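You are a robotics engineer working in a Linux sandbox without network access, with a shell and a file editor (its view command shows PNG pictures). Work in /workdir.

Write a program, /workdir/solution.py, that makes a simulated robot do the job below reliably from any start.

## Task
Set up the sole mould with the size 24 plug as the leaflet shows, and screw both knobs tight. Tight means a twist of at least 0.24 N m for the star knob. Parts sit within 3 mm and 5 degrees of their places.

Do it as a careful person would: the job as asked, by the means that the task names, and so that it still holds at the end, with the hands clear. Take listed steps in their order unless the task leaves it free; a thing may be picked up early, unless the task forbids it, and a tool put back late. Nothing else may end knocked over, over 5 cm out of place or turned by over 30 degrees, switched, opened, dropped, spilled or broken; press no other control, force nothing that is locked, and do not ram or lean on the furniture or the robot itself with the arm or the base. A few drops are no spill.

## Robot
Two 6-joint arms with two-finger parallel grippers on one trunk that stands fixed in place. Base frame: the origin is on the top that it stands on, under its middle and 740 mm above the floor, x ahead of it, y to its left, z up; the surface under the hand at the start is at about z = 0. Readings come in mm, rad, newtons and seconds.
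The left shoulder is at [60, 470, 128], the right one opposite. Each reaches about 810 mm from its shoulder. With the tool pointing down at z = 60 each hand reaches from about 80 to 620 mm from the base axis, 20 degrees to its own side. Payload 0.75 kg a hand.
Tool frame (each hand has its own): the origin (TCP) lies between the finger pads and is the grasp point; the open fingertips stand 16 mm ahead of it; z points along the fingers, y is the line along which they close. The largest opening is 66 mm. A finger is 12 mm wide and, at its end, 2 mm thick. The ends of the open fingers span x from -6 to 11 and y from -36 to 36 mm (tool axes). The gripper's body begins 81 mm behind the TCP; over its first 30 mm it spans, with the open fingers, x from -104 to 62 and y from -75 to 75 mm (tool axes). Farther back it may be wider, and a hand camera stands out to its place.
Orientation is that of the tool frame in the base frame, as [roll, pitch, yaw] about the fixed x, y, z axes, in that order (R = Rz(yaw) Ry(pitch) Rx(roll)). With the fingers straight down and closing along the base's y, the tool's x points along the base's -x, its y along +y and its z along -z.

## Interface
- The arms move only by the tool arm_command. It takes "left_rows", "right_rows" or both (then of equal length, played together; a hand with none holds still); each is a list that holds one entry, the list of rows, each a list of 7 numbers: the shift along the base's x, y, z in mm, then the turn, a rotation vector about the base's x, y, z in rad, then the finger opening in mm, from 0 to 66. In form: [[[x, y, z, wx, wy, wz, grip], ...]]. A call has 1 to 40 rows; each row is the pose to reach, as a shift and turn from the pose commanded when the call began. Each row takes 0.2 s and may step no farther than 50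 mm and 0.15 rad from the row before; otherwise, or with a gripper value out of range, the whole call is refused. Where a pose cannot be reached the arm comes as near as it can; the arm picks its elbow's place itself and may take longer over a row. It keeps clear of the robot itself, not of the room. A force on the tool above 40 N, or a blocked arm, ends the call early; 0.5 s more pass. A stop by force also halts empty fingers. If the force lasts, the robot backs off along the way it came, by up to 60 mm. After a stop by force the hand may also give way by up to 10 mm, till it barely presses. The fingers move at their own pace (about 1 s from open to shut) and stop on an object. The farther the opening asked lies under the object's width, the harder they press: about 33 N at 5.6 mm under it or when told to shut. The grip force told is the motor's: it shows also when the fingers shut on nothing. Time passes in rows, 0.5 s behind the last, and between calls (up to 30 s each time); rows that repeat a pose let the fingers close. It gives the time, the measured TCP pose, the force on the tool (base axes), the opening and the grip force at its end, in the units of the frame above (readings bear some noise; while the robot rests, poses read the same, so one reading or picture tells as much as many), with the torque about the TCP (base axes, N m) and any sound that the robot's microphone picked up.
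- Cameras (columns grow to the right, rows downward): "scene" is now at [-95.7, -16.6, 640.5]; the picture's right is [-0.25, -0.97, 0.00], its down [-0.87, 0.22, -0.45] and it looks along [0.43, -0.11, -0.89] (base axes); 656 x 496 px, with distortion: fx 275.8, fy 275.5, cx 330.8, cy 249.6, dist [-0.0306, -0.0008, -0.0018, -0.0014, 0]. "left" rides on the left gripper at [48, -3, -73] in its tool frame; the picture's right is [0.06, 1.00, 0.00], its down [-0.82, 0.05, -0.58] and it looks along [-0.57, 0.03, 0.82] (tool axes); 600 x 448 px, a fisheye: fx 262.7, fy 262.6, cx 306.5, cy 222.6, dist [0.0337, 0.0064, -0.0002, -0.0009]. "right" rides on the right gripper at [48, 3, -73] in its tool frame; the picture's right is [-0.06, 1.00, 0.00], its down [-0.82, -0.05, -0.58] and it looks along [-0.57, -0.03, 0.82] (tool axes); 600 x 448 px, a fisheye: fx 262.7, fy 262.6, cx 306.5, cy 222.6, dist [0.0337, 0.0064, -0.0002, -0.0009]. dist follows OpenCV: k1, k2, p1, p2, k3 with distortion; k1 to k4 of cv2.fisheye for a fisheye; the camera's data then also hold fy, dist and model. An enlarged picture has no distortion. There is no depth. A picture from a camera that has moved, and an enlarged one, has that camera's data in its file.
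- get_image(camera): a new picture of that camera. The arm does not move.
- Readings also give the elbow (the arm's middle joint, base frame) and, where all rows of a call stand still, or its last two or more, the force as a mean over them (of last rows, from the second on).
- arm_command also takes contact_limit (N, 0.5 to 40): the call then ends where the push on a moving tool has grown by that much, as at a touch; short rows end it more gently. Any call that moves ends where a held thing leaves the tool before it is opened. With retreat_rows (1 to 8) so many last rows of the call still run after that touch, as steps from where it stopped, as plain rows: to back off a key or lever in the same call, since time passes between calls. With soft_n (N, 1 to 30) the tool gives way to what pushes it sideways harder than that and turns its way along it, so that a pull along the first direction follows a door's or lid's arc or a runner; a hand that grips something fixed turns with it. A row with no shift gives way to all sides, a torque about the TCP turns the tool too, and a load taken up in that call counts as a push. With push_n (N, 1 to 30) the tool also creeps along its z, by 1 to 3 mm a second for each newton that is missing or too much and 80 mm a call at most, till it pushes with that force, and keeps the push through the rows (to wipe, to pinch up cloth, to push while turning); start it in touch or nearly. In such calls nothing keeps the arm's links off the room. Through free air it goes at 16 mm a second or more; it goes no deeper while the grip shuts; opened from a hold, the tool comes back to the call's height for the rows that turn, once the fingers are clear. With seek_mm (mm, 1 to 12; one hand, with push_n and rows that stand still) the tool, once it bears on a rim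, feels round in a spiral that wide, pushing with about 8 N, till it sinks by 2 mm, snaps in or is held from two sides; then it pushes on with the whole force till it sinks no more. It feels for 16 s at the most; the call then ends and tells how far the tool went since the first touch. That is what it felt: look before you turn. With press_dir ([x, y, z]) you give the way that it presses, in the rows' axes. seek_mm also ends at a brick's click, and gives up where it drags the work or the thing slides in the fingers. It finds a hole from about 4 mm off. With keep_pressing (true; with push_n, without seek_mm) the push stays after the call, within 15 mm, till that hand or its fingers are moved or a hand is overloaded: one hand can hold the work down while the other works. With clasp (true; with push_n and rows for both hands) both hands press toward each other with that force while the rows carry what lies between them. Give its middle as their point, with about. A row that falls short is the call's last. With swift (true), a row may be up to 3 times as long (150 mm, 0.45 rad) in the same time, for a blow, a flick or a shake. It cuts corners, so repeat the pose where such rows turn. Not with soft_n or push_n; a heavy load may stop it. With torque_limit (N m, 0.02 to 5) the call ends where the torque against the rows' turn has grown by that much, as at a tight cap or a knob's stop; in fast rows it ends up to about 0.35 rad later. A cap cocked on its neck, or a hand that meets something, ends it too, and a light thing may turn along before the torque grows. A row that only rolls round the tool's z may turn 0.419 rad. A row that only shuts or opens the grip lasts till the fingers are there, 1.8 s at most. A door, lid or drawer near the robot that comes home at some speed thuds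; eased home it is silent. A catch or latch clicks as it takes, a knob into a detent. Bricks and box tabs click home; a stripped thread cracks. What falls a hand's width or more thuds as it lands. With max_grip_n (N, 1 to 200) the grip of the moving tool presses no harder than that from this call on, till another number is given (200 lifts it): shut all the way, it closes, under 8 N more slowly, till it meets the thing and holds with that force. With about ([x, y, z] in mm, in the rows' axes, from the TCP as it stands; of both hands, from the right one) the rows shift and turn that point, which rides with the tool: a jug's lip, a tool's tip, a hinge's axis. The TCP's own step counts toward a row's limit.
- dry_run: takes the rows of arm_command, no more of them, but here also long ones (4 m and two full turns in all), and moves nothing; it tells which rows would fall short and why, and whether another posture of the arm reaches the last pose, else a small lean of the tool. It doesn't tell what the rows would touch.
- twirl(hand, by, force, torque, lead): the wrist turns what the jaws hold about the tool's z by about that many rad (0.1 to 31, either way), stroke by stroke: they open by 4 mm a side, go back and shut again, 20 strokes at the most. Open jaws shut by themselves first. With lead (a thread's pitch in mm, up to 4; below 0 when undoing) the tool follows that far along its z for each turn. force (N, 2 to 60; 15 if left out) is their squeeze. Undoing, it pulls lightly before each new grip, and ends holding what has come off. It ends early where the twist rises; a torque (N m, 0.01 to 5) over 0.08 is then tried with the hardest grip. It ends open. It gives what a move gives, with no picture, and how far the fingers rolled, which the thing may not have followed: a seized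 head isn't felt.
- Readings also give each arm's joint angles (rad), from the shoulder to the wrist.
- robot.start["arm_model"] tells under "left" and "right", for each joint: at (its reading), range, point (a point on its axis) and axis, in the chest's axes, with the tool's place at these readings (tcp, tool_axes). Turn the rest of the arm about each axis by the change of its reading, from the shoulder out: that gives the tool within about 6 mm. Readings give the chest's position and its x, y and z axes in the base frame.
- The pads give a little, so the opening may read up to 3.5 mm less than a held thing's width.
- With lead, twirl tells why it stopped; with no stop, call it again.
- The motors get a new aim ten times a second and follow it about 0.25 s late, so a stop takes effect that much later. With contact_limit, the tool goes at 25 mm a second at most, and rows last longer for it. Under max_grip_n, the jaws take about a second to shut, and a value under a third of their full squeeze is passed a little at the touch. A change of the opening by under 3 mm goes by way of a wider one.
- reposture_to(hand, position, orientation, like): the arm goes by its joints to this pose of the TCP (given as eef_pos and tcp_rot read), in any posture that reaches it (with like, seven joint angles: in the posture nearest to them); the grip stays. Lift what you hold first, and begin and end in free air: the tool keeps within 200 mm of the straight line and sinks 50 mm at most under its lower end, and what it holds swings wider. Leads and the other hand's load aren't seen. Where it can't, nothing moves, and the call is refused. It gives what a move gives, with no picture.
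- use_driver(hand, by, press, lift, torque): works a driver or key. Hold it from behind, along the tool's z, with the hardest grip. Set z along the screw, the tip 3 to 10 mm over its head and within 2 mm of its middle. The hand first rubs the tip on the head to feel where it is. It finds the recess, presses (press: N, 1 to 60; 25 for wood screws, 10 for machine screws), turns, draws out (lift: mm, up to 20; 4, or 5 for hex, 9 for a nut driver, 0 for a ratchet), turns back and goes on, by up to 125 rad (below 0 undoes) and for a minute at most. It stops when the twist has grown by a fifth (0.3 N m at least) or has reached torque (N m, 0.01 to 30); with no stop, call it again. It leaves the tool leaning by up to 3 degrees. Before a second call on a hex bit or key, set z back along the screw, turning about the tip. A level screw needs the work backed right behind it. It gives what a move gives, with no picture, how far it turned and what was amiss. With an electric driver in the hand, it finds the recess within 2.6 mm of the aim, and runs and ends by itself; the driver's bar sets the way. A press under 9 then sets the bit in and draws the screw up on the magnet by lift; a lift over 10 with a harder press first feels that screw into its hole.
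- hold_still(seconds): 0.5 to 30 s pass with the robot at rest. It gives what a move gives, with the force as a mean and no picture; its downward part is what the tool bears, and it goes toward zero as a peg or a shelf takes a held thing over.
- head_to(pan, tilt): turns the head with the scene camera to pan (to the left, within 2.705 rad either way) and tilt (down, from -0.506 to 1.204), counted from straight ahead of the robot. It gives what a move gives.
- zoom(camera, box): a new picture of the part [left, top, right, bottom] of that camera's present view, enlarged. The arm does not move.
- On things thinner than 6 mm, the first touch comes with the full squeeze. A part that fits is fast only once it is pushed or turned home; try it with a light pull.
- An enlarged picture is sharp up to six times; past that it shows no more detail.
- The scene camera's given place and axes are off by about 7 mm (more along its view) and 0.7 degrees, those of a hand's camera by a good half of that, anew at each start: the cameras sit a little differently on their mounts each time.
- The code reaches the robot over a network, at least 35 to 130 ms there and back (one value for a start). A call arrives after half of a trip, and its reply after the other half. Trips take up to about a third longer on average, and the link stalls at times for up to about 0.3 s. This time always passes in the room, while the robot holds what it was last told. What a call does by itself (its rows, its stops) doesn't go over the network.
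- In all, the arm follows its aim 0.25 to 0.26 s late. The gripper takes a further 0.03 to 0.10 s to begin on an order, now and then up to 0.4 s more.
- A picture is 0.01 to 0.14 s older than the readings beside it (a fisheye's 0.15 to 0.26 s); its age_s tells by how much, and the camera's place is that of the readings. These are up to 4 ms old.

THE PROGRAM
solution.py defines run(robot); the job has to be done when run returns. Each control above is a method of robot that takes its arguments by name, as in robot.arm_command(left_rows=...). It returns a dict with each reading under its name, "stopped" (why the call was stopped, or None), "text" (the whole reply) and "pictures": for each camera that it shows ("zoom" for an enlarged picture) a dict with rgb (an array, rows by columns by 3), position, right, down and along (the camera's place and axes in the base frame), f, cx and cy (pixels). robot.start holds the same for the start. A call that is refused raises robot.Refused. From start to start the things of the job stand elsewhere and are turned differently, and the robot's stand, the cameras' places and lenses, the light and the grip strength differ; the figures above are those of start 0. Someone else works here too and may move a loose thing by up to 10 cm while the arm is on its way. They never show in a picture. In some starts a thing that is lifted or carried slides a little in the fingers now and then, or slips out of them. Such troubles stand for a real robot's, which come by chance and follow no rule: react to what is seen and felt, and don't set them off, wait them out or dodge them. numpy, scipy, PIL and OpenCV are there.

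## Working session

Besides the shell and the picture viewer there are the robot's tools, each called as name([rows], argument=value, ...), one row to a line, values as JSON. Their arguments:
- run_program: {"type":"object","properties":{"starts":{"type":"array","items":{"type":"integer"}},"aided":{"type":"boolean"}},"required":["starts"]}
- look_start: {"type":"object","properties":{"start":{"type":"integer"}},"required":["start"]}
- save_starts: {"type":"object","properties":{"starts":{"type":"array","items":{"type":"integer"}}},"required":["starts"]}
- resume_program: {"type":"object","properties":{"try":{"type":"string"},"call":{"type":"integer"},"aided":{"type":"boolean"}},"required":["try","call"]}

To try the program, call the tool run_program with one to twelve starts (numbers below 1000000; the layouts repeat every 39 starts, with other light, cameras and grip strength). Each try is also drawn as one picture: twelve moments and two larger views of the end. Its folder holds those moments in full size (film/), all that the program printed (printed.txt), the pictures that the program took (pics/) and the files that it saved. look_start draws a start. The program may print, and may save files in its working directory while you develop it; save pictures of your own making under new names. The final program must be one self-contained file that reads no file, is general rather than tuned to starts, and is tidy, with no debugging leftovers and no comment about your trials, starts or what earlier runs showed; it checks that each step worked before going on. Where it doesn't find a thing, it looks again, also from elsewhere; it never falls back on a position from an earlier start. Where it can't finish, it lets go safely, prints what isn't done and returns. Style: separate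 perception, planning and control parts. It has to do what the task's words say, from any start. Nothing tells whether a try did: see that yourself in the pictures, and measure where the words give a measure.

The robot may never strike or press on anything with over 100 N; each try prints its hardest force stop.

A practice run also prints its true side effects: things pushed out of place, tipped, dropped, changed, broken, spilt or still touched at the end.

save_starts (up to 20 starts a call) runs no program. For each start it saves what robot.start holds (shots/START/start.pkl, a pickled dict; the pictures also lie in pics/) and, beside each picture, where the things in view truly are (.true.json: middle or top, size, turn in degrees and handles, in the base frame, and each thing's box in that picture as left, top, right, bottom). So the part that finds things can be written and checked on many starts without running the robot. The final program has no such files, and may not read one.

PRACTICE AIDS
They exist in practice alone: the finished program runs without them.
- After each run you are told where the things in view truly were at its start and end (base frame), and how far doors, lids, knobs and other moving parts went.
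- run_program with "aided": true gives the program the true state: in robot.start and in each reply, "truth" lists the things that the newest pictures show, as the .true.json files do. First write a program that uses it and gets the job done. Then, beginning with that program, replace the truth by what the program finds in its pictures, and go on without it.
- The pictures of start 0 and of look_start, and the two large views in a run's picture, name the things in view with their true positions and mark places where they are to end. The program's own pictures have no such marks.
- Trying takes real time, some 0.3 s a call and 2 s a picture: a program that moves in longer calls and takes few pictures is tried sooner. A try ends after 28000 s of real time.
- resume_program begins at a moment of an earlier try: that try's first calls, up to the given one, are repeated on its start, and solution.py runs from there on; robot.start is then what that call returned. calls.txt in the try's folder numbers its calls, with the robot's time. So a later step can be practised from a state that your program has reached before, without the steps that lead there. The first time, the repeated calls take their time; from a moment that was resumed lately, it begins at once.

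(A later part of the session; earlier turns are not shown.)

```bash
cd /workdir; cat src/30_camera.py src/33_search.py
```

```text
# ======================================================================================================
# Perception
# ======================================================================================================

class Picture:
    """One picture with its lens. Points are given in the camera's frame."""

    def __init__(self, data):
        self.rgb = np.ascontiguousarray(data["rgb"][..., :3])
        self.size = np.array(self.rgb.shape[1::-1])
        self.focal = np.array([data["f"], data.get("fy", data["f"])], float)
        self.centre = np.array([data["cx"], data["cy"]], float)
        self.model, self.dist = data.get("model"), data.get("dist")
        axes = Rotation.from_matrix(np.array([data["right"], data["down"], data["along"]], float).T)
        self.reported = frame(axes.as_matrix(), data["position"])
        self.smooth = cv2.GaussianBlur(self.rgb.astype(np.float32), (0, 0), 0.7)
        self.usable = np.zeros(self.rgb.shape[:2], np.uint8)
        self.usable[3:-3, 3:-3] = 1

    def pixels(self, points):
        x, y, z = np.moveaxis(np.asarray(points, float), -1, 0)
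        k = self.dist
        if self.model == "fisheye":
            radius = np.hypot(x, y) + 1e-9
            angle = np.arctan2(radius, z)
            scale = angle * np.polyval([k[3], k[2], k[1], k[0], 1], angle ** 2) / radius
            u, v = x * scale, y * scale
        else:
            u, v = x / np.maximum(z, 1e-3), y / np.maximum(z, 1e-3)
            if k is not None:
                r2 = np.minimum(u * u + v * v, 4.0)
                scale = np.polyval([k[4], k[1], k[0], 1], r2)
                u, v = (u * scale + 2 * k[2] * u * v + k[3] * (r2 + 2 * u * u),
                        v * scale + 2 * k[3] * u * v + k[2] * (r2 + 2 * v * v))
        return np.stack([u, v], -1) * self.focal + self.centre

    def gradient(self, points):
        """The pixels' derivative by the points, n x 2 x 3."""
        here = self.pixels(points)
        return np.stack([(self.pixels(points + step) - here) * 100 for step in np.eye(3) / 100], -1)

    def shows(self, pixels):
        cell = np.clip(np.rint(pixels), 0, self.size - 1).astype(int)
        return self.usable[cell[..., 1], cell[..., 0]] > 0

    def colours(self, pixels):
        pixels = np.asarray(pixels, np.float32)
        return cv2.remap(self.smooth, pixels[..., 0], pixels[..., 1], cv2.INTER_LINEAR,
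                         borderMode=cv2.BORDER_REPLICATE)

    def contrast(self, pixels, normals, offsets):
        """The strength of an edge at each offset along each normal, against the brightness there."""
        line = pixels[:, None] + normals[:, None] * offsets[None, :, None]
        across, along = normals[:, None] * 0.7, np.c_[-normals[:, 1], normals[:, 0]][:, None]
        ahead = sum(self.colours(line + across + k * along) for k in (-1, 0, 1)) / 3
        behind = sum(self.colours(line - across + k * along) for k in (-1, 0, 1)) / 3
        step = norm(ahead - behind)
        return step, step / (40 + (ahead + behind).mean(-1) / 2)


class Belief:
    """A pose and its covariance, in the terms of nudged(). A search leaves the former pose in expected."""

    def __init__(self, pose, spread):
        self.pose = pose
        self.cov = np.diag(np.square(spread)) if np.ndim(spread) == 1 else spread
        self.expected = None

    @property
    def place(self):
        return self.pose[:3, 3]


class Thing(Belief):
    def __init__(self, kind, pose, spread=np.zeros(6)):
        super().__init__(pose, spread)
        self.kind, self.shape = kind, SHAPES[kind]
        self.seated = False
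        self.size = None


class View(Belief):
    """The pictures that one camera took from one pose."""

    def __init__(self, pictures, pose, spread=np.zeros(6)):
        super().__init__(pose, spread)
        self.pictures = pictures


class Trace:
    """The edge points of one thing that one picture should show."""

    def __init__(self, view, picture, thing, others):
        self.view, self.picture, self.thing = view, picture, thing
        eye = carry(inverse(thing.pose), view.place)
        spacing = max(4 * norm(eye) / picture.focal[0], 3.0 if thing.kind in LARGE else 1.2)
        rows = np.concatenate([prism.edge_points(eye, spacing) for prism in thing.shape])
        rows = rows[picture.shows(picture.pixels(carry(inverse(view.pose) @ thing.pose, rows[:, :3])))]
        for prism in thing.shape:
            own = abs(prism.depth_at(rows[:, :3])) < 0.5
            rows = rows[~np.where(own, prism.hides(rows[:, :3], eye, -0.6), prism.hides(rows[:, :3], eye, 0.7))]
        for other in others:
            if other is not thing and len(rows) and may_cover(other, thing, view.place):
                back = inverse(other.pose)
                for prism in other.shape:
                    rows = rows[~prism.hides(carry(back @ thing.pose, rows[:, :3]), carry(back, view.place), 0.7)]
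        self.points, self.directions, self.weights = rows[:, :3], rows[:, 3:6], rows[:, 6]

    def project(self):
        """Sets the points' pixels, their edges' normals and the pixels' derivatives by the two poses."""
        world = carry(self.thing.pose, self.points)
        axes = self.view.pose[:3, :3]
        local = (world - self.view.place) @ axes
        self.pixels = self.picture.pixels(local)
        slope = self.picture.gradient(local) @ axes.T
        along = unit(np.einsum("nij,nj->ni", slope, self.directions @ self.thing.pose[:3, :3].T))
        self.normals = np.c_[along[:, 1], -along[:, 0]]
        self.by_thing = np.concatenate([slope, np.cross((world - self.thing.place)[:, None], slope)], -1)
        self.by_view = -np.concatenate([slope, np.cross((world - self.view.place)[:, None], slope)], -1)

    def match(self, reach):
        """Finds for each point the most likely edge within reach pixels; returns its offset and weight."""
        offsets = np.arange(-np.ceil(reach) - 1, np.ceil(reach) + 1.1, 0.5)
        step, strength = self.picture.contrast(self.pixels, self.normals, offsets)
        peak = np.zeros(step.shape, bool)
        peak[:, 1:-1] = (step[:, 1:-1] >= step[:, :-2]) & (step[:, 1:-1] > step[:, 2:])
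        merit = peak * np.sqrt(np.minimum(strength, 0.5)) * np.exp(-0.7 * (offsets / reach) ** 2)
        rows, best = np.arange(len(step)), np.clip(merit.argmax(1), 1, len(offsets) - 2)
        before, at, after = step[rows, best - 1], step[rows, best], step[rows, best + 1]
        offset = offsets[best] + np.clip(0.25 * (before - after) / np.minimum(before - 2 * at + after, -1e-6), -1, 1)
        return offset, peak[rows, best] * np.clip((strength[rows, best] - 0.03) / 0.1, 0, 1)


LARGE = ("mould", "ring", "top")
RADIUS = {kind: max(norm(prism.loops[0][0]).max() for prism in shape) for kind, shape in SHAPES.items()}


def may_cover(other, thing, eye):
    sight = unit(thing.place - eye)
    return norm(np.cross(other.place - eye, sight)) < RADIUS[other.kind] + RADIUS[thing.kind] + 40


def may_show(view, picture, thing):
    middle = carry(inverse(view.pose), thing.place)
    radius = RADIUS[thing.kind] + 20
    if thing.kind == "leaflet" or middle[2] < -radius or (picture.model == "fisheye" and norm(middle) > 420 + radius):
        return False
    pixel = picture.pixels(middle)
    return middle[2] < 2 * radius or np.all(
        abs(pixel - picture.size / 2) < picture.size / 2 + 2 * radius * picture.focal / middle[2])


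def traces_of(views, things, others):
    traces = [Trace(view, picture, thing, others) for view in views for picture in view.pictures
              for thing in things if may_show(view, picture, thing)]
    traces = [trace for trace in traces if len(trace.points) >= 6]
    for trace in traces:
        trace.project()
    return traces


def fit(views, things, others=(), reaches=(6, 4, 3, 2, 1.5, 1.5)):
    """Moves the views and things, as far as their covariances allow, till the edges meet the pictures."""
    free = [item for item in list(views) + list(things) if item.cov.any()]
    slot = {id(item): slice(6 * k, 6 * k + 6) for k, item in enumerate(free)}
    priors = [(item.pose if item.expected is None else item.expected,
               np.linalg.inv(item.cov + np.diag([1e-6] * 3 + [1e-10] * 3))) for item in free]
    for round_, reach in enumerate(reaches):
        if round_ % 3 == 0:
            traces = traces_of(views, things, list(things) + list(others))
        matrix, vector = np.zeros((6 * len(free),) * 2), np.zeros(6 * len(free))
        for item, (pose, information) in zip(free, priors):
            at = slot[id(item)]
            matrix[at, at] = information
            vector[at] = information @ difference(pose, item.pose)
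        for trace in traces:
            trace.project()
            offset, weight = trace.match(reach)
            # Neighbouring points share their errors, so a long trace counts for less per point.
            weight = weight * trace.weights / (1 + (offset / (0.4 * reach)) ** 2) / (0.3 + len(offset) / 200)
            parts = [(slot[id(item)], np.einsum("ni,nij->nj", trace.normals, slope))
                     for item, slope in ((trace.view, trace.by_view), (trace.thing, trace.by_thing))
                     if id(item) in slot]
            for at, rows in parts:
                vector[at] += rows.T @ (weight * offset)
                for other, columns in parts:
                    matrix[at, other] += rows.T @ (weight[:, None] * columns)
        cov = np.linalg.inv(matrix)
        for item in free:
            item.pose = nudged(item.pose, (cov @ vector)[slot[id(item)]])
    for item in free:
        item.cov, item.expected = cov[slot[id(item)], slot[id(item)]], None


def support(views, things, others=()):
    """The share of the things' visible edge points that lie on an edge, and how many are visible."""
    hits = total = count = 0
    for trace in traces_of(views, things, list(things) + list(others)):
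        offset, weight = trace.match(2.0)
        hits += np.sum(trace.weights * weight * np.exp(-(offset / 1.5) ** 2))
        total += trace.weights.sum()
        count += len(offset)
    return hits / max(total, 1), count


def sweep(traces, slopes, steps, reach=60):
    """Scores each row of steps by how well the traces meet edges when moved along their slopes."""
    offsets = np.arange(-reach, reach + 1.0)
    score = np.zeros(len(steps))
    total = 0
    for trace, slope in zip(traces, slopes):
        stride = max(1, len(trace.points) // 150)
        pixels, normals, weights = trace.pixels[::stride], trace.normals[::stride], trace.weights[::stride]
        strength = np.clip((trace.picture.contrast(pixels, normals, offsets)[1] - 0.03) / 0.15, 0, 1)
        strength = cv2.GaussianBlur(strength, (5, 1), 1.0)
        across = np.einsum("ni,nij->nj", normals, slope[::stride]) @ steps.T
        cell = np.clip(np.rint(across).astype(int) + reach, 0, 2 * reach)
        score += weights @ np.take_along_axis(strength, cell, 1)
        total += weights.sum()
    return score / max(total, 1)


def grid(*axes):
    return np.stack(np.meshgrid(*axes, indexing="ij"), -1).reshape(-1, len(axes))


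# ---- Searching ----

RANDOM = np.random.default_rng(0)


def edge_field(colours):
    """Each pixel's edge as a vector at twice the angle of its normal, of length one where the edge is clear."""
    dx, dy = cv2.Sobel(colours, cv2.CV_32F, 1, 0) / 8, cv2.Sobel(colours, cv2.CV_32F, 0, 1) / 8
    field = np.dstack([(dx * dx - dy * dy).sum(-1), 2 * (dx * dy).sum(-1)])
    size = norm(field)
    strength = np.clip((np.sqrt(size) / (40 + colours.mean(-1)) - 0.015) / 0.07, 0, 1)
    return field * (strength / (size + 1e-6))[..., None]


def doubled(normals):
    x, y = np.moveaxis(normals, -1, 0)
    return np.stack([x * x - y * y, 2 * x * y], -1)


def align(item, view, things, others=(), widen=1.0):
    """Tries many poses of the view or of one thing, spread by its covariance, and moves it to the best."""
    picture = view.pictures[0]
    field = edge_field(picture.smooth) * picture.usable[..., None]
    item.expected = item.pose
    for cov in (item.cov * widen ** 2, item.cov * widen ** 2 / 16):
        traces = traces_of([View([picture], view.pose)], things, list(things) + list(others))
        if not traces:
            return
        pixels, normals, weights, slopes = (
            np.concatenate([getattr(trace, name) for trace in traces])
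            for name in ("pixels", "normals", "weights", "by_view" if item is view else "by_thing"))
        chosen = RANDOM.choice(len(pixels), min(len(pixels), 200), replace=False)
        pixels, slopes = pixels[chosen], slopes[chosen].reshape(-1, 6)
        wanted = doubled(normals[chosen]) * weights[chosen, None] / weights[chosen].sum()
        information = np.linalg.inv(cov + np.diag([1e-4] * 3 + [1e-8] * 3))
        leverage = slopes.T @ slopes / len(chosen)
        stray = np.sqrt(np.trace(leverage @ cov))
        steps = RANDOM.multivariate_normal(np.zeros(6), cov * 1.3, int(np.clip(20 * stray ** 2, 500, 20000)))
        for blur in np.geomspace(np.clip(stray / 8, 1, 5), 0.8, 4):
            blurred = cv2.GaussianBlur(field, (0, 0), blur)
            at = (pixels + (steps @ slopes.T).reshape(len(steps), -1, 2)).astype(np.float32)
            score = cv2.remap(blurred, at, None, cv2.INTER_LINEAR).reshape(len(steps), -1) @ wanted.ravel()
            score -= 0.003 * np.sum(steps @ information * steps, 1)
            best = steps[np.argsort(-score)[:len(steps) // 40]]
            scatter = np.linalg.inv(4 * information + 4 * leverage / blur ** 2)
            steps = np.r_[best, np.repeat(best, 19, 0)
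                          + RANDOM.multivariate_normal(np.zeros(6), scatter, 19 * len(best))]
        item.pose = nudged(item.pose, best[0])


HUES = {"heel": (27, 14), "toe": (212, 20), "plug": (47, 14), "knob": (0, 14)}
TABLE_TINT = np.array([0.78, 1.0, 0.92])


def likeness(colours, kind, table):
    """How well the colours suit a kind of thing, from 0 to 1, in the light that gives the table its colour."""
    colours = (colours * TABLE_TINT / table).astype(np.float32)
    hue, saturation, value = np.moveaxis(cv2.cvtColor(colours, cv2.COLOR_RGB2HSV), -1, 0)
    if kind in HUES:
        middle, width = HUES[kind]
        return np.clip(2.5 - 2 * abs(wrapped(hue - middle, 360)) / width, 0, 1) * np.clip(saturation / 0.1 - 1.5, 0, 1)
    green = (colours[..., 1] - (colours[..., 0] + colours[..., 2]) / 2) / (value + 0.02)
    if kind == "table":
        return np.clip(green / 0.04 - 1, 0, 1) * np.clip(value / 0.1 - 3, 0, 1) * (abs(hue - 155) < 50)
    darkest = {"leaflet": 1.25, "waist": 0.8}.get(kind, 0.3)
    return np.clip(2.4 - green / 0.05, 0, 1) * np.clip(4 - saturation / 0.1, 0, 1) * np.clip((value - darkest) / 0.2, 0, 1)


def template(prism, yaw, cell, half):
    """The outline's edges and, as a third layer, its inside against the ground around it."""
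    steps = cell * np.arange(-half, half + 1)
    depth = prism.depth_at(np.dstack(np.meshgrid(steps, steps)) @ about_z(yaw)[:2, :2])
    band = np.exp(-0.5 * (depth / (0.7 * cell)) ** 2)
    edges = doubled(unit(np.dstack(np.gradient(depth)[::-1]))) * band[..., None] / band.sum()
    inside, around = depth > 1, (depth < -2) & (depth > -9)
    return np.dstack([edges, 0.6 * (inside / inside.sum() - around / around.sum())]).astype(np.float32)


def plane_pixels(view, picture, xs, ys, height):
    points = np.dstack([*np.meshgrid(xs, ys), np.full((len(ys), len(xs)), height)])
    return picture.pixels(carry(inverse(view.pose), points))


def locate(view, picture, kind, middle, reach, cell, table=None, level=0.0, turns=(0, np.pi), apart=25.0):
    """Yields poses of an upright thing within reach of middle and within a range of turns, the best first."""
    prism = SHAPES[kind][0]
    radius = norm(prism.loops[0][0]).max()
    half = int((radius + 9) / cell)
    xs, ys = (centre + cell * np.arange(-count - half, count + half + 1)
              for centre, count in zip(middle, (np.broadcast_to(reach, 2) / cell).astype(int)))
    pixels = plane_pixels(view, picture, xs, ys, level + prism.top)
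    colours = picture.colours(pixels)
    layers = np.dstack([edge_field(colours), 0 * colours[..., 0] if table is None else likeness(colours, kind, table)])
    layers = (layers * picture.shows(pixels)[..., None]).astype(np.float32)
    span = min(turns[1], PERIOD.get(kind, 2 * np.pi) / 2)
    yaws = turns[0] + np.linspace(-span, span, int(np.ceil(span * radius / cell)) + 1)
    best, which = np.full((len(ys) - 2 * half, len(xs) - 2 * half), -1, np.float32), 0
    for k, yaw in enumerate(yaws):
        score = cv2.matchTemplate(layers, template(prism, yaw, cell, half), cv2.TM_CCORR)
        best, which = np.maximum(best, score), np.where(score > best, k, which)
    while best.max() > 0.15:
        row, column = np.unravel_index(best.argmax(), best.shape)
        yield flat(xs[column + half], ys[row + half], yaws[which[row, column]], level), float(best.max())
        cv2.circle(best, (int(column), int(row)), int(apart / cell), 0, -1)


def read_plug(view, picture, plug):
    """How well the plug's top matches each size's digits, and the yaw at which they stand upright."""
    steps = np.arange(-8, 8.01, 0.2)
    face = np.dstack([*np.meshgrid(steps, steps), np.full((len(steps),) * 2, plug.shape[0].top)])
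    light = np.log(10 + picture.colours(picture.pixels(carry(inverse(view.pose) @ plug.pose, face)))[..., :2].mean(-1))
    ink = cv2.morphologyEx(light, cv2.MORPH_BLACKHAT, cv2.getStructuringElement(cv2.MORPH_ELLIPSE, (13, 13)))
    ink = np.minimum(ink, np.percentile(ink, 95)) * (norm(face[..., :2]) < 7.2)
    results = {}
    for size in PLUG_SIZES:
        tries = []
        for angle in np.radians(np.arange(0, 360, 3)):
            stamp = np.zeros((71, 71), np.uint8)
            strokes = [np.rint((np.array(DIGITS[digit]) @ about_z(angle)[:2, :2].T * 5 + 35) * 16).astype(np.int32)
                       for digit in divmod(size, 10)]
            cv2.polylines(stamp, strokes, False, 255, 3, cv2.LINE_AA, 4)
            stamp = cv2.GaussianBlur(stamp.astype(np.float32), (0, 0), 1.3)
            tries.append((cv2.matchTemplate(ink, stamp, cv2.TM_CCOEFF_NORMED).max(), yaw_of(plug.pose) + angle))
        results[size] = max(tries)
    return results
```

```bash
cd /workdir; cat src/35_fingers.py src/38_calibration.py src/40_scene.py src/45_eye.py
```

```text
# ---- The fingers as the hand's camera sees them, in the tool's frame; y counts outward from the pad. ----

FINGER_EDGES = [((7.35, -0.05, 16.0), (-2.3, -0.1, 16.0)),
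                ((-2.3, -0.1, 16.0), (-20.65, 5.0, -35.0)),
                ((7.35, 2.0, 16.0), (13.1, 13.9, -12.0))]
FINGER_HULLS = [[(7.4, 0, 16), (-2.3, 0, 16), (7.4, 2, 16), (15, 18, -21), (-28, 7, -56), (-28, 10, -81),
                 (12, 30, -40), (5, 12, -81)],
                [(13, 18, -19), (17, 20, -36), (17, 43, -36), (24, 45, -50), (26, 43, -70), (-20, 45, -81),
                 (0, 45, -30), (-22, 14, -81), (25, 25, -70)]]


def finger_points(points, opening, side):
    points = np.array(points, float)
    points[..., 1] = side * (points[..., 1] + opening / 2)
    return points


class FingerOutline:
    """Stands in for a prism: the straight edges that outline both fingertips."""

    def __init__(self, opening):
        rows = []
        for side in (-1, 1):
            for start, end in finger_points(FINGER_EDGES, opening, side):
                share = np.linspace(0.12, 0.9, 24)[:, None]
                rows.append(np.c_[start + share * (end - start), np.tile([*unit(end - start), 1.0], (24, 1))])
        self.rows = np.concatenate(rows)

    def edge_points(self, eye, spacing):
        return self.rows

    def depth_at(self, points):
        return np.zeros(len(points))

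    def hides(self, points, eye, margin):
        return np.zeros(len(points), bool)


def mask_rim(picture):
    """Leaves out the dark corners of a fisheye picture."""
    if picture.model == "fisheye":
        columns, rows = np.meshgrid(np.arange(picture.size[0]), np.arange(picture.size[1]))
        picture.usable[np.hypot(columns - picture.centre[0], rows - picture.centre[1]) > 1.1 * picture.focal[0]] = 0


def mask_fingers(picture, mount, opening):
    cover = np.zeros_like(picture.usable)
    for side in (-1, 1):
        for hull in FINGER_HULLS:
            corners = carry(inverse(mount), finger_points(hull, opening, side))
            corners = corners[:, None, None] + np.linspace(0, 1, 7)[:, None] * (corners - corners[:, None])[:, :, None]
            corners = corners.reshape(-1, 3)
            pixels = picture.pixels(corners[corners[:, 2] > (-99 if picture.model == "fisheye" else 8)])
            cv2.fillConvexPoly(cover, cv2.convexHull(np.rint(pixels).astype(np.int32)), 1)
    picture.usable[cv2.dilate(cover, np.ones((7, 7), np.uint8)) > 0] = 0


def find_mount(pictures, nominal, opening):
    """Where the camera truly sits in the tool's frame, from the fingertips in its pictures."""
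    fingers = Thing("plug", frame())
    fingers.shape = [FingerOutline(opening)]
    axes = nominal[:3, :3]
    spread = np.zeros((6, 6))
    spread[:3, :3] = axes @ np.diag([4.0, 4.0, 8.0]) ** 2 @ axes.T
    spread[3:, 3:] = np.eye(3) * 0.005 ** 2
    view = View(pictures, nominal, spread)
    for size in (1.0, 0.3):
        traces = traces_of([view], [fingers], ())
        steps = size * grid(np.arange(-9, 9.1, 0.6), np.arange(-9, 9.1, 0.6), np.arange(-15, 15.1, 1.0)) @ axes.T
        score = sweep(traces, [trace.by_view[..., :3] for trace in traces], steps, reach=90)
        view.pose = shifted(view.pose, steps[score.argmax()])
    fit([view], [fingers])
    return view.pose, support([view], [fingers])[0]


# ---- Where the hands truly are ----

class Calibration:
    """Learns from the hand camera's sightings how the true tool pose differs from the one that is read.

    The unknowns: an offset for each joint, the sag of shoulder, elbow and wrist, the place and turn of
    the arm's foot, the lengths of the links, and a small shift and turn of the tool.
    """

    SPREAD = np.array([0.02, 0.015, 0.02, 0.06, 0.06, 0.05] + [0.015, 0.015, 0.01] + [10, 10, 1.5, 0.003, 0.003, 0.015]
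                      + [1.5, 1.5, 1.5, 1.5] + [0.7, 0.3, 0.7, 0.005, 0.005, 0.005])
    PLAY = np.array([0.0015, 0.001, 0.0015, 0.003, 0.003, 0.004])

    def __init__(self, arm):
        self.arm = arm
        self.values = np.zeros(len(self.SPREAD))
        self.cov = np.diag(self.SPREAD ** 2)
        self.seen_at, self.remainder = np.zeros(6), np.zeros(6)

    def model(self, joints):
        """The true tool pose, its derivative by the unknowns and that by the joints."""
        pose, points, axes = self.arm.chain(joints)
        masses = ((points[1] + points[2]) / 2, (points[2] + points[3]) / 2, points[3] + 100 * pose[:3, 2])
        loads = [sum(axes[k] @ np.cross(mass - points[k], -UP) for mass in masses[first:]) / scale
                 for k, first, scale in ((1, 0, 1000), (2, 1, 450), (4, 2, 100))]
        sag = np.eye(6)[:, [1, 2, 4]] * loads
        pose, points, axes = self.arm.chain(joints + self.values[:6] + sag @ self.values[6:9])
        by_joints = np.r_[np.cross(axes, pose[:3, 3] - points).T, axes.T]
        foot = np.eye(6)
        foot[:3, 3:] = np.cross(np.eye(3), pose[:3, 3] - self.arm.shoulder).T
        links = np.zeros((6, 4))
        links[:3] = np.array([unit(points[2] - points[1]), axes[3], axes[1], pose[:3, 2]]).T
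        rigid = np.c_[foot, links, np.kron(np.eye(2), pose[:3, :3])]
        return nudged(pose, rigid @ self.values[9:]), np.c_[by_joints, by_joints @ sag, rigid], by_joints

    def pose(self, joints):
        """The true tool pose; near the last sighting it holds what the model could not explain there."""
        return nudged(self.model(joints)[0], np.exp(-np.sum((joints - self.seen_at) ** 2) / 0.2) * self.remainder)

    def rough_joints(self, pose):
        return self.arm.joints(shifted(pose, -self.values[9:12])) - self.values[:6]

    def believe(self, joints):
        pose, slope, by_joints = self.model(joints)
        return Belief(pose, slope @ self.cov @ slope.T + (by_joints * self.PLAY ** 2) @ by_joints.T)

    def learn(self, joints, seen):
        """Takes in what a picture made of believe(joints)."""
        before = self.believe(joints)
        gain = self.cov @ self.model(joints)[1].T @ np.linalg.inv(before.cov)
        self.values = self.values + gain @ difference(seen.pose, before.pose)
        self.cov = self.cov - gain @ (before.cov - seen.cov) @ gain.T + np.diag((0.015 * self.SPREAD) ** 2)
        self.seen_at, self.remainder = joints, difference(seen.pose, self.model(joints)[0])


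def moved_by(belief, offset):
    """The belief about a frame that rides on the given one."""
    pose = belief.pose @ offset
    lever = np.eye(6)
    lever[:3, 3:] = np.cross(np.eye(3), pose[:3, 3] - belief.place).T
    return Belief(pose, lever @ belief.cov @ lever.T)


# ---- The things on the table ----

SEARCH_CELLS = {"ring": 4, "top": 4, "mould": 4, "leaflet": 5, "heel": 3, "toe": 3, "waist": 2.5, "knob": 2.5,
                "plug": 2, "tin": 3}
COUNTS = {"knob": 2, "plug": 3}
TABLE_MIDDLE, TABLE_REACH = (320, 0), (420, 700)
CAMERA_SPREAD = (7, 7, 10, 0.012, 0.012, 0.012)


def lying(kind, shift, yaw):
    """The covariance of a thing that lies flat."""
    return np.diag(np.array([shift, shift, 0, 0, 0, yaw if PERIOD.get(kind, 1) else 0], float) ** 2)


def overlaps(thing, other):
    """Whether the middle of one lies in the other, seen from above."""
    return any(prism.depth_at(carry(inverse(b.pose), a.place)) > 0 or norm((a.place - b.place)[:2]) < 14
               for a, b in ((thing, other), (other, thing)) for prism in b.shape[:2])


class Sight(View):
    """What one camera sees from where it is now."""

    def __init__(self, robot, camera):
        self.robot, self.camera = robot, camera
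        picture = Picture(robot.get_image(camera=camera)["pictures"][camera])
        mask_rim(picture)
        super().__init__([picture], picture.reported)

    def enlarge(self, place, radius):
        """An enlarged picture of a ball, or None if that is out of view."""
        wide, middle = self.pictures[0], carry(inverse(self.pose), place)
        pixel = wide.pixels(middle)
        if not wide.shows(pixel):
            return None
        half = np.array([wide.size[0] / wide.size[1] if self.camera == "scene" else 1, 1])
        half = half * max(wide.size[1] / 12, radius * wide.focal[0] / (middle[2] if self.camera == "scene" else norm(middle)))
        half = np.minimum(half, wide.size / 2 - 1)
        pixel = np.clip(pixel, half, wide.size - half)
        box = [int(round(value)) for value in (*(pixel - half), *(pixel + half))]
        return Picture(self.robot.zoom(camera=self.camera, box=box)["pictures"]["zoom"])

    def table_colour(self):
        pixels = plane_pixels(self, self.pictures[0], np.arange(60, 520, 10), np.arange(-450, 450, 10), 0)
        colours = self.pictures[0].colours(pixels)[self.pictures[0].shows(pixels)]
        return np.median(colours[colours[:, 1] > 1.05 * colours[:, 0]], 0)


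class Scene:
    """Where the things are."""

    def __init__(self, robot):
        self.robot = robot
        self.things = []
        self.body = [Thing("pole", frame())] + [
            Thing("foot", flat(*Kinematics(robot.start, side).shoulder[:2])) for side in SIDES]
        self.mount = self.sight = self.table = None

    def all(self, kind):
        return [thing for thing in self.things if thing.kind == kind]

    def besides(self, *things):
        return [thing for thing in self.things if thing not in things]

    @property
    def mould(self):
        return self.all("mould")[0]

    def overlook(self, pan=0.0, tilt=1.0):
        """Turns the head and takes the scene camera's view."""
        self.robot.head_to(pan=pan, tilt=tilt)
        self.robot.hold_still(seconds=0.5)
        sight = Sight(self.robot, "scene")
        if self.mount is None:
            sight.cov = np.diag(np.square(CAMERA_SPREAD))
        else:
            sight.pose = sight.pose @ self.mount
        return sight

    def survey(self, sight):
        """Finds all things that are not in their seats yet; forgets those that are not where they were."""
        table, pictures = sight.table_colour(), []
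        self.things = [thing for thing in self.things if thing.seated or thing.kind == "mould"]
        for kind, cell in SEARCH_CELLS.items():
            turns = (0, 0.8) if kind == "leaflet" else (0, np.pi)
            found = locate(sight, sight.pictures[0], kind, TABLE_MIDDLE, TABLE_REACH, cell, table, turns=turns)
            if kind == "leaflet":
                self.things += self.leaflet_among(sight, found, table)
            for _ in range(12):
                pose, score = next(found, (None, 0)) if len(self.all(kind)) < COUNTS.get(kind, 1) else (None, 0)
                if score < 0.7:
                    break
                rough = Thing(kind, pose)
                if any(overlaps(rough, other) for other in self.things + self.body):
                    continue
                picture = sight.enlarge(rough.place + 10 * UP, 1.05 * RADIUS[kind] + 15)
                thing = picture and self.examine(sight, picture, rough, table)
                if thing:
                    self.things.append(thing)
                    pictures.append(picture)
        if self.mount is None and self.all("mould"):
            self.level(sight, pictures)
        self.sight, self.table = sight, table

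    def bare(self, points):
        """The share of points on the table where the last survey saw nothing but the table."""
        picture = self.sight.pictures[0]
        pixels = picture.pixels(carry(inverse(self.sight.pose), points))[None]
        return np.mean(likeness(picture.colours(pixels), "table", self.table) > 0.3)

    def leaflet_among(self, sight, found, table):
        """Of the strips that may be its foot, takes the one with paper above it and the table before it."""
        picture, across = sight.pictures[0], np.linspace(-200, 200, 30)
        paper = np.stack([np.c_[np.full(30, 0.57 * z - 12), across, np.full(30, z)] for z in range(10, 260, 10)])
        ground = np.stack([np.c_[np.full(30, x), across, np.zeros(30)] for x in range(-60, -20, 10)])

        def share(pose, points, kind):
            pixels = picture.pixels(carry(inverse(sight.pose) @ pose, points))
            return np.mean(likeness(picture.colours(pixels), kind, table) * picture.shows(pixels))

        def merit(candidate):
            return candidate[1] + share(candidate[0], paper, "leaflet") + share(candidate[0], ground, "table")

        candidates = [candidate for _, candidate in zip(range(8), found)]
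        return [Thing("leaflet", pose) for pose, _ in sorted(candidates, key=merit)[-1:]]

    def examine(self, sight, picture, rough, table):
        """Looks closely at a find; returns the thing if it is what it seemed."""
        kind, results = rough.kind, []
        cell = max(0.6, RADIUS[kind] / 60)
        pose, score = next(locate(sight, picture, kind, rough.place, 10, cell, table), (None, 0))
        if score < 0.6:
            return None
        for flip in (0, np.pi) if kind in LARGE else (0,):
            view = View([picture], sight.pose, sight.cov)
            thing = Thing(kind, pose @ flat(0, 0, flip), lying(kind, 10, 0.1))
            fit([view], [thing], self.things, reaches=(8, 6, 4, 3, 2, 1.5) if kind in LARGE else (3, 2, 1.5))
            results.append((support([view], [thing], self.things)[0], view, thing))
        share, view, thing = max(results, key=lambda result: result[0])
        DEBUG and print(kind, round(score, 2), np.round([r[0] for r in results], 2))
        if share < 0.5:
            return None
        if kind in LARGE:
            sight.pose, sight.cov = view.pose, view.cov
        if kind == "plug":
            self.read_size(view, picture, thing)
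        return thing

    @staticmethod
    def read_size(view, picture, plug):
        """Notes by how much the wanted size fits the plug's digits better than any other, and their yaw."""
        matches = read_plug(view, picture, plug)
        DEBUG and print({k: (round(float(a), 2), round(np.degrees(wrapped(b)))) for k, (a, b) in matches.items()})
        match, yaw = matches.pop(WANTED_SIZE)
        plug.size = match - max(matches.values())[0]
        plug.pose = flat(*plug.place[:2], yaw, plug.place[2])

    def level(self, sight, pictures):
        """Fits the scene camera and all things together, which makes the table level."""
        view = View(pictures, sight.pose, CAMERA_SPREAD)
        view.expected = sight.pictures[0].reported
        for thing in self.things:
            thing.cov = lying(thing.kind, 20, 0.1)
        fit([view], self.besides(*self.all("leaflet")), self.all("leaflet"), reaches=(6, 4, 3, 2, 1.5, 1.5))
        sight.pose, sight.cov = view.pose, np.zeros((6, 6))
        self.mount = inverse(sight.pictures[0].reported) @ view.pose


# ---- The hands' cameras ----

def tool_reading(reply, side):
    return frame(Rotation.from_euler("xyz", reply[side + "_tcp_rot"]).as_matrix(), reply[side + "_eef_pos"])


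def mask_held(picture, mount, held):
    cover = np.zeros_like(picture.usable)
    for prism in held.shape:
        for height in np.linspace(prism.bottom, prism.top, 8):
            loops = [picture.pixels(carry(inverse(mount) @ held.pose, np.c_[loop[::2], np.full(len(loop[::2]), height)]))
                     for loop, _, _ in prism.loops]
            cv2.fillPoly(cover, [np.rint(np.clip(loop, -9000, 9000)).astype(np.int32) for loop in loops], 1)
    picture.usable[cv2.dilate(cover, np.ones((7, 7), np.uint8)) > 0] = 0


class Eye:
    """A hand's camera: tells where the hand, what it holds and the things around it truly are."""

    def __init__(self, robot, side, calibration):
        self.robot, self.side, self.calibration = robot, side, calibration
        self.nominal = inverse(tool_reading(robot.start, side)) @ Picture(robot.start["pictures"][side]).reported
        self.mount = None

    def find_mount(self, opening):
        """Measures the camera's place against the open fingers; tells whether their edges were clear."""
        sight = Sight(self.robot, self.side)
        sight.pose = self.nominal
        picture = sight.enlarge(np.array([2.5, 0, 8]), 50)
        mount, share = find_mount([picture], self.nominal, opening)
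        DEBUG and print("mount", self.side, round(share, 2), difference(mount, self.nominal)[:3].round(1))
        if share > 0.6:
            self.mount = mount
        return share > 0.6

    def take(self, opening, focus=None):
        """Pictures from where the calibration puts the camera; focus is a ball to enlarge."""
        sight = Sight(self.robot, self.side)
        sight.joints = self.calibration.arm.joints(sight.pose @ inverse(self.nominal))
        sight.pose = self.calibration.pose(sight.joints) @ self.mount
        sight.pictures += [picture for picture in [focus and sight.enlarge(*focus)] if picture]
        for picture in sight.pictures:
            mask_fingers(picture, self.mount, opening)
        return sight

    def measure_held(self, sight, held):
        """Refines the pose of a held thing in the tool's frame; returns the share of its edges that were met."""
        view = View(sight.pictures, self.mount)
        before, cov = held.pose, held.cov
        for widen in (1, 3):
            held.pose, held.cov = before, cov * widen ** 2
            align(held, view, [held])
            fit([view], [held], reaches=(3, 2, 2, 1.5, 1.5))
            share = support([view], [held])[0]
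            if share > 0.6:
                break
        if share < 0.45:
            held.pose, held.cov = before, cov
        for picture in sight.pictures:
            mask_held(picture, self.mount, held)
        return share

    def settle(self, sight, things):
        """Finds the camera's true pose from the things in view, and moves those a little that may have shifted.

        Returns for each thing the share of its edges that were met, or None if the view made no sense.
        """
        poses, covs, known = [thing.pose for thing in things], [thing.cov for thing in things], self.calibration.cov
        for widen in (1, 1, 3, 8):
            self.calibration.cov = known if widen == 1 else known + np.diag((0.03 * widen * Calibration.SPREAD) ** 2)
            prior = moved_by(self.calibration.believe(sight.joints), self.mount)
            sight.pose, sight.cov = prior.pose, prior.cov
            align(sight, sight, things, widen=1.3)
            fit([sight], things, reaches=(4, 3, 2, 2, 1.5, 1.5))
            shares = {thing: support([sight], [thing], things) for thing in things}
            met = sum(count for share, count in shares.values() if share > 0.55)
            DEBUG and print("  settle", widen, (difference(sight.pose, prior.pose) * [1, 1, 1, 57, 57, 57]).round(1),
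                            " ".join("%s %.2f/%d" % (t.kind, s, c) for t, (s, c) in shares.items() if c > 15))
            sound = met >= max(30, 0.4 * sum(count for _, count in shares.values()))
            for thing, pose, cov in zip(things, poses, covs):
                if not sound or shares[thing][0] < 0.55:
                    thing.pose, thing.cov = pose, cov
            if sound:
                self.calibration.learn(sight.joints, moved_by(sight, inverse(self.mount)))
                return {thing: share if count >= 12 else 0.0 for thing, (share, count) in shares.items()}
        self.calibration.cov = known
        return None
```

```bash
cd /workdir; cat src/50_plan.py; cat dev/t3.py dev/t3a.py dev/plot.py dev/lib.py dev/build.sh
```

```text
# ======================================================================================================
# Planning
# ======================================================================================================

OPEN = 66.0
FINGERTIP = np.array([2.5, 0.0, 16.0])
TILTS = (0, 0.15, -0.15, 0.3, -0.3, 0.45, -0.45, 0.65, -0.65, 0.85, -0.85)

# Where a part may be gripped: middle, heading of the closing line, width, height of the fingertips, cost.
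GRIPS = {
    "heel": [((6, 0), np.pi / 2, 48.8, 8.5, 0.0), ((0, 0), 0, 46.6, 8.5, 0.6)],
    "toe": [((-14, 0), np.pi / 2, 61.5, 8.5, 0.0)],
    "waist": [((-3, 0), np.pi / 2, 52.0, 8.5, 0.0), ((0, 0), 0, 41.1, 8.5, 0.0)],
    "plug": [((0, 0), k * np.pi / 9, 17.8, 6.0, 0.0) for k in range(9)],
    "ring": [((-4, 40.4), np.pi / 2, 29.0, 5.0, 0.0), ((-4, -42.2), np.pi / 2, 25.5, 5.0, 0.0)],
    "top": [((0, 0), np.pi / 2, 21.0, 24.0, 0.0)],
    "knob": [((0, 0), (k + 0.5) * np.pi / 3, 32.5, 12.0, 0.0) for k in range(3)],
}
# How far above its seat a part is let go, and how far it has to rise to be free of what guides it.
DROP = {"heel": 1.0, "toe": 1.0, "waist": 1.0, "plug": 10.5, "ring": 3.5, "top": 0.0, "knob": 0.0}
RISE = {"ring": 42.0, "top": 30.0}


class Grasp:
    """The tool's pose in a part's frame. The toe is nearly as wide as the jaws, so they slide on from its tip."""

    def __init__(self, kind, middle, heading, width, height, cost, tilt):
        axes = fingers_down(heading + np.pi / 2) @ about_y(tilt)
        tip = np.array([*middle, (height if abs(tilt) < 0.5 or height > 10 else 4) + 4.8 * abs(np.sin(tilt))])
        self.tool = frame(axes, tip - axes @ (FINGERTIP * (0 if kind == "knob" else 1, 1, 1)))
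        self.width, self.tilt, self.cost = width, tilt, cost + 1.5 * abs(tilt)
        self.opening = min(OPEN, width + 16)
        self.entry = shifted(self.tool, (22.0 if kind == "toe" else 0, 0, 0))


GRASPS = {kind: [Grasp(kind, middle, heading + flip, width, height, cost, tilt)
                 for middle, heading, width, height, cost in grips for flip in (0, np.pi) for tilt in TILTS]
          for kind, grips in GRIPS.items()}


def hand_points(opening):
    """Points on the fingers and on the gripper's body, in the tool's frame."""
    z = np.r_[16, 12, 8, 4, 0, -6, -12, -20, -28, -36, -48, -60, -72]
    at, points = [-72, -36, -12, 16], []
    for level, low, high, outer in zip(z, *(np.interp(z, at, values) for values in (
            [-28, -21, -12.4, -2.3], [26, 17, 13.1, 7.4], [43, 43, 14, 2]))):
        points.append(grid(np.linspace(low, high, 4), np.linspace(0, outer, 2 + int(outer / 9)), [level]))
    fingers = [finger_points(np.concatenate(points), opening, side) for side in (-1, 1)]
    body = grid(np.linspace(-104, 62, 12), np.linspace(-75, 75, 11), [-81, -111, -150])
    return np.concatenate(fingers + [body, grid([48, 70], [-18, 18], [-60, -75])])


def part_points(kind):
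    """Points all over a part's outside."""
    loop = SHAPES[kind][0].loops[0][0][::12]
    return np.concatenate([np.c_[loop * share, np.full(len(loop), height)]
                           for share in (1, 0.85, 0.7, 0.5, 0.25) for height in (0, SHAPES[kind][0].top)])


def clearance(points, things):
    """The least distance of the points from the things, up to 12 mm."""
    least, low, high = 12.0, points.min(0), points.max(0)
    for thing in things:
        if norm(np.clip(thing.place, low, high)[:2] - thing.place[:2]) < RADIUS[thing.kind] + 12:
            local = carry(inverse(thing.pose), points)
            for prism in thing.shape:
                near = local[(local[:, 2] < prism.top + 12) & (local[:, 2] > prism.bottom - 12)]
                if len(near):
                    gaps = np.maximum(-prism.depth_at(near), np.maximum(near[:, 2] - prism.top, prism.bottom - near[:, 2]))
                    least = min(least, gaps.min())
    return least


def approach(tool, rise=22.0):
    """The two poses that lead to a place of work: just above it, and farther back along the fingers."""
    near = shifted(tool, rise * UP)
    return near, shifted(near, -35 * tool[:3, 2])


class Move:
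    """One hand carries a thing to a goal, which is its seat or a place on the table on the way there."""

    def __init__(self, cost, thing, hand, grasp, goal, final):
        self.cost, self.thing, self.hand, self.grasp, self.goal, self.final = cost, thing, hand, grasp, goal, final


class Planner:
    RELAY_COST = 1.6

    def __init__(self, scene, hands):
        self.scene, self.hands = scene, hands

    @staticmethod
    def strain(hand, tool):
        """How awkward a pose is for the arm; infinite where it is out of reach."""
        joints = hand.calibration.rough_joints(tool)
        room = np.minimum(joints - hand.arm.limits[:, 0], hand.arm.limits[:, 1] - joints)
        if joints[2] < 0.48 or room.min() < 0.1 or joints[4] < 0.2:
            return np.inf
        return 5 * max(0, 1.0 - joints[2]) ** 2 + 2 * max(0, 0.5 - room[5]) + max(0, 0.7 - joints[4])

    def station(self, hand, grasp, thing, pose, seat=False):
        """The cost of having the hand at a thing that lies at pose."""
        tool = shifted(pose, seat * DROP[thing.kind] * UP) @ grasp.tool
        stages = [tool, *approach(tool if seat else pose @ grasp.entry, RISE.get(thing.kind, 22.0) if seat else 22.0)]
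        cost = max(self.strain(hand, stage) for stage in stages)
        if cost == np.inf or (seat and abs(grasp.tilt) > (0 if thing.kind == "knob" else 0.5)):
            return np.inf
        points, others = hand_points(grasp.opening), self.scene.besides(thing) + self.scene.body
        if seat:
            points = points[points[:, 2] < 10]
        placed = [carry(stage, points) for stage in stages + [pose @ grasp.entry] * (not seat)]
        gap = min(clearance(where, others) for where in placed)
        lowest = placed[0][points[:, 2] < -20, 2].min()
        return cost + grasp.cost / 2 + 0.12 * (12 - min(gap, lowest)) * (not seat or gap < 2.5) if min(
            gap, lowest - 8) > 0.5 else np.inf

    def allowed(self, hand, grasp, pose):
        """Asks the robot whether the arm keeps clear of its own body there, with a little to spare."""
        tool = pose @ grasp.tool
        body = min(self.scene.body, key=lambda part: norm((part.place - tool[:3, 3])[:2]))
        away = (tool[:3, 3] - body.place) * (1, 1, 0)
        if norm(away) > 220:
            return True
        return hand.can_reach([shifted(tool, 100 * (unit(away) + UP)), approach(tool)[1], shifted(tool, -3 * unit(away))])

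    def transfer(self, thing, seats, avoid=()):
        """The best next move that brings a thing toward one of some poses in its seat, or None."""
        picks, places = {}, {}
        for hand in self.hands:
            for grasp in GRASPS[thing.kind]:
                picks[hand, grasp] = self.station(hand, grasp, thing, thing.pose) + avoid.count((hand, grasp))
                places[hand, grasp] = min((self.station(hand, grasp, thing, seat, True), k) for k, seat in enumerate(seats))
        last = min(places, key=places.get)
        options = [(picks[key] + places[key][0], key, seats[places[key][1]]) for key in picks]
        options += [(picks[key] + places[last][0] + self.RELAY_COST, key, None) for key in picks]
        for cost, (hand, grasp), seat in sorted(options, key=lambda option: option[0]):
            if cost < np.inf and self.allowed(hand, grasp, thing.pose):
                goal = self.relay_spot(thing, (hand, grasp), last) if seat is None else seat
                if goal is not None:
                    return Move(cost, thing, hand, grasp, goal, seat is not None)
        return None

    def relay_spot(self, thing, giver, taker):
        """A free place on the table where one grasp can leave the thing and another can take it up."""
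        others = self.scene.besides(thing) + self.scene.body
        outline = part_points(thing.kind)
        outline[:, :2] += 14 * unit(outline[:, :2])
        spots = grid(np.arange(130, 480, 25.0), np.arange(-350, 351, 25.0))
        order = sum(np.maximum(0, abs(norm(spots - hand.arm.shoulder[:2]) - 400) - 90) ** 2 for hand, _ in (giver, taker))
        order = order / 20 + norm(spots - thing.place[:2]) + norm(spots - self.scene.mould.place[:2]) / 2
        order += 3 * np.maximum(0, 190 - norm(spots))
        found = []
        for spot in spots[np.argsort(order)]:
            for change in np.arange(-4, 4) * np.pi / 4:
                pose = flat(*spot, yaw_of(thing.pose) + change)
                points = carry(pose, outline)
                if clearance(points, others) < 11:
                    continue
                cost = sum(self.station(hand, grasp, thing, pose) for hand, grasp in (giver, taker))
                if cost < np.inf:
                    found.append((cost + 0.05 * abs(change) + 0.004 * len(found) + 1 - self.scene.bare(points), pose))
            if len(found) > 120:
                break
        for _, pose in sorted(found, key=lambda option: option[0])[:20]:
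            if self.allowed(*giver, pose) and self.allowed(*taker, pose):
                return pose
        return None

    def route(self, hand, goal):
        """Joint angles that lead the hand, with what it holds, clear of all things to a pose."""
        points = hand_points(max(hand.opening, hand.grip))
        if hand.held:
            points = np.r_[points, carry(hand.held.pose, part_points(hand.held.kind))]
        others = self.scene.things + self.scene.body
        ends = [hand.joints, hand.joints_for(goal)]

        def detour(joints, lift, draw):
            """The posture that is higher and nearer to the middle of the arm's range."""
            pose = hand.arm.pose(joints)
            out = (pose[:3, 3] - hand.arm.shoulder) * (1, 1, 0)
            pose = shifted(pose, lift * UP + np.clip(330 - norm(out), -draw, draw) * unit(out))
            while hand.arm.joints(pose)[2] < 0.45:
                pose = shifted(pose, -5 * unit(out))
            result = hand.arm.joints(pose)
            result[3::2] = np.clip(joints[3::2] + wrapped(result[3::2] - joints[3::2]), -3, 3)
            return result

        best = (-np.inf, None)
        for lift, draw in ((0, 0), (25, 0), (50, 0), (25, 70), (50, 70), (90, 40), (50, 160), (100, 160), (170, 250)):
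            path = [ends[0], *(detour(end, lift, draw) for end in ends if lift), ends[1]]
            gaps = []
            for before, after in zip(path, path[1:]):
                for share in np.linspace(0, 1, 2 + int(abs(after - before) @ (30, 25, 15, 8, 8, 5))):
                    where = carry(hand.calibration.pose(before + share * (after - before)), points)
                    gaps.append(min(clearance(where, others), where[:, 2].min() - 10))
            gap = min(gaps) - min(gaps[0], gaps[-1], 11)
            if not hand.can_follow(path[1:]):
                gap -= 30
            if gap > best[0]:
                best = (gap, path[1:])
            if gap > -0.5:
                break
        DEBUG and best[0] < -0.5 and print("  ROUTE tight", best[0])
        return best[1]


import pickle
def run(robot):
    rng=np.random.default_rng(0);out=[]
    for side in SIDES:
        h=Hand(robot,side);sg=SIDES[side]
        for r in (570,430,250):
            az=.5*sg;P=h.arm.shoulder*[1,1,0]+[r*np.cos(az),r*np.sin(az),110 if r<500 else 90];B=frame(fingers_down(np.pi*.8),P)
            if r==570: P=h.arm.shoulder*[1,1,0]+[r*np.cos(1.2*sg),r*np.sin(1.2*sg),110];B=frame(fingers_down(np.pi*.8),P)
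            h.follow([h.joints_for(shifted(B,[0,0,30]))])
            h.take(robot.reposture_to(hand=side,position=list(map(float,P)),orientation=list(map(float,Rotation.from_matrix(B[:3,:3]).as_euler('xyz')))))
            C=B;q0=h.arm.joints(B);A=np.array([.012,.03,.015,.012,.012,.015])
            out.append((side,r,'start',q0,h.joints,h.force))
            seq=[('ramp',A*k/8,1) for k in list(range(1,9))+list(range(7,-9,-1))+list(range(-7,1))]
            seq+=[('step',A*rng.uniform(-1,1,6),n) for n in (1,4) for k in range(10)]
            prev=q0
            for tag,d,n in seq:
                q=q0+d;rows=[[*map(float,difference(h.arm.pose(prev+(q-prev)*(k+1)/n),C)),66.] for k in range(n)]
                h.send(rows);C=h.arm.pose(q);prev=q;a=h.joints
                if tag=='step': h.take(robot.hold_still(seconds=1.))
                out.append((side,r,tag+str(n),q,a,h.force,h.joints))
        h.follow([h.joints_for(frame(fingers_down(np.pi),[290,-500*sg,300]))])
    pickle.dump(out,open('o.pkl','wb'))
from lib import *
from plot import plot
o=pickle.load(open(sys.argv[1]+'/o.pkl','rb'));ims=[]
for side in SIDES:
    for r in (570,430,250):
        R=[x for x in o if x[:2]==(side,r)];q0=R[0][3]
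        for j in range(6):
            S=[(np.array([[x[3][j]-q0[j],x[4][j]-q0[j]] for x in R if x[2] in t])*1000,c,l) for t,c,l in ((('start','ramp1'),(0,0,0),1),(('step1',),(0,0,255),0),(('step4',),(255,0,0),0))]
            ims.append(plot(S,title=f'{side[0]}{r} j{j+1}'))
        print(side,r,'creep',np.abs([x[6]-x[4] for x in R if 'step' in x[2]]).max(0)*1000)
cv2.imwrite('tmp/m.png',mont(ims,6))
import cv2,numpy as np
def plot(series,w=260,h=220,lim=None,title=''):
    im=np.full((h,w,3),255,np.uint8);P=np.concatenate([s for s,_,_ in series]);lo,hi=(P.min(0),P.max(0)) if lim is None else map(np.array,lim)
    f=lambda p:np.c_[10+(p[:,0]-lo[0])/(hi[0]-lo[0]+1e-9)*(w-20),h-10-(p[:,1]-lo[1])/(hi[1]-lo[1]+1e-9)*(h-30)].astype(np.int32)
    z=f(np.zeros((1,2)))[0];cv2.line(im,(int(z[0]),0),(int(z[0]),h),(200,200,200));cv2.line(im,(0,int(z[1])),(w,int(z[1])),(200,200,200))
    for s,c,line in series:
        if line: cv2.polylines(im,[f(s)],False,c,1,cv2.LINE_AA)
        for p in f(s): cv2.circle(im,tuple(map(int,p)),2,c,-1)
    cv2.putText(im,title+' x[%.0f,%.0f] y[%.0f,%.0f]'%(lo[0],hi[0],lo[1],hi[1]),(2,12),0,.38,(0,0,0));cv2.rectangle(im,(0,0),(w-1,h-1),(0,0,0));return im
import glob,sys,json,pickle,os
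for f in sorted(glob.glob('/workdir/src/*.py')): exec(compile(open(f).read(),f,'exec'),globals())
sys.path.insert(0,'/workdir/dev')
from mont import mont
np.set_printoptions(precision=2,suppress=True,linewidth=170)
def pdata(f):
    p=json.load(open(f.replace('.png','.json'))); p['rgb']=cv2.imread(f)[:,:,::-1].copy(); return p
def pic(f): return Picture(pdata(f))
def draw(view,things,k=0,scale=1,others=()):
    p=view.pictures[k];im=cv2.resize(p.rgb[:,:,::-1],None,fx=scale,fy=scale,interpolation=cv2.INTER_CUBIC).copy()
    for t in traces_of([View([p],view.pose)],things,list(things)+list(others)):
        o,w=t.match(2)
        for uv,a,b in zip(t.pixels,o,w):
            cv2.circle(im,tuple(np.rint(((uv+.5)*scale-.5)*16).astype(int).tolist()),12,(0,255,0) if b>.3 and abs(a)<1.2 else (255,0,255),-1,cv2.LINE_AA,4)
    return im
KIND={'heel':'heel','toe':'toe','waist':'waist','size':'plug','star':'knob','ring':'ring','top':'top'}
def truths(th): return [(KIND[t['name'].split()[0]],flat(*t['centre'][:2],np.radians(t['yaw']))) for t in th if t['name'].split()[0] in KIND]
def mould_truth(th):
    pl=sorted([t['centre'] for t in th if t['name']=='size plug' and t['yaw']==-90]);return flat(pl[0][0]+110,pl[0][1]+310,-np.pi/2)
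#!/bin/bash
cd /workdir; cat src/*.py $@ > solution.py
```

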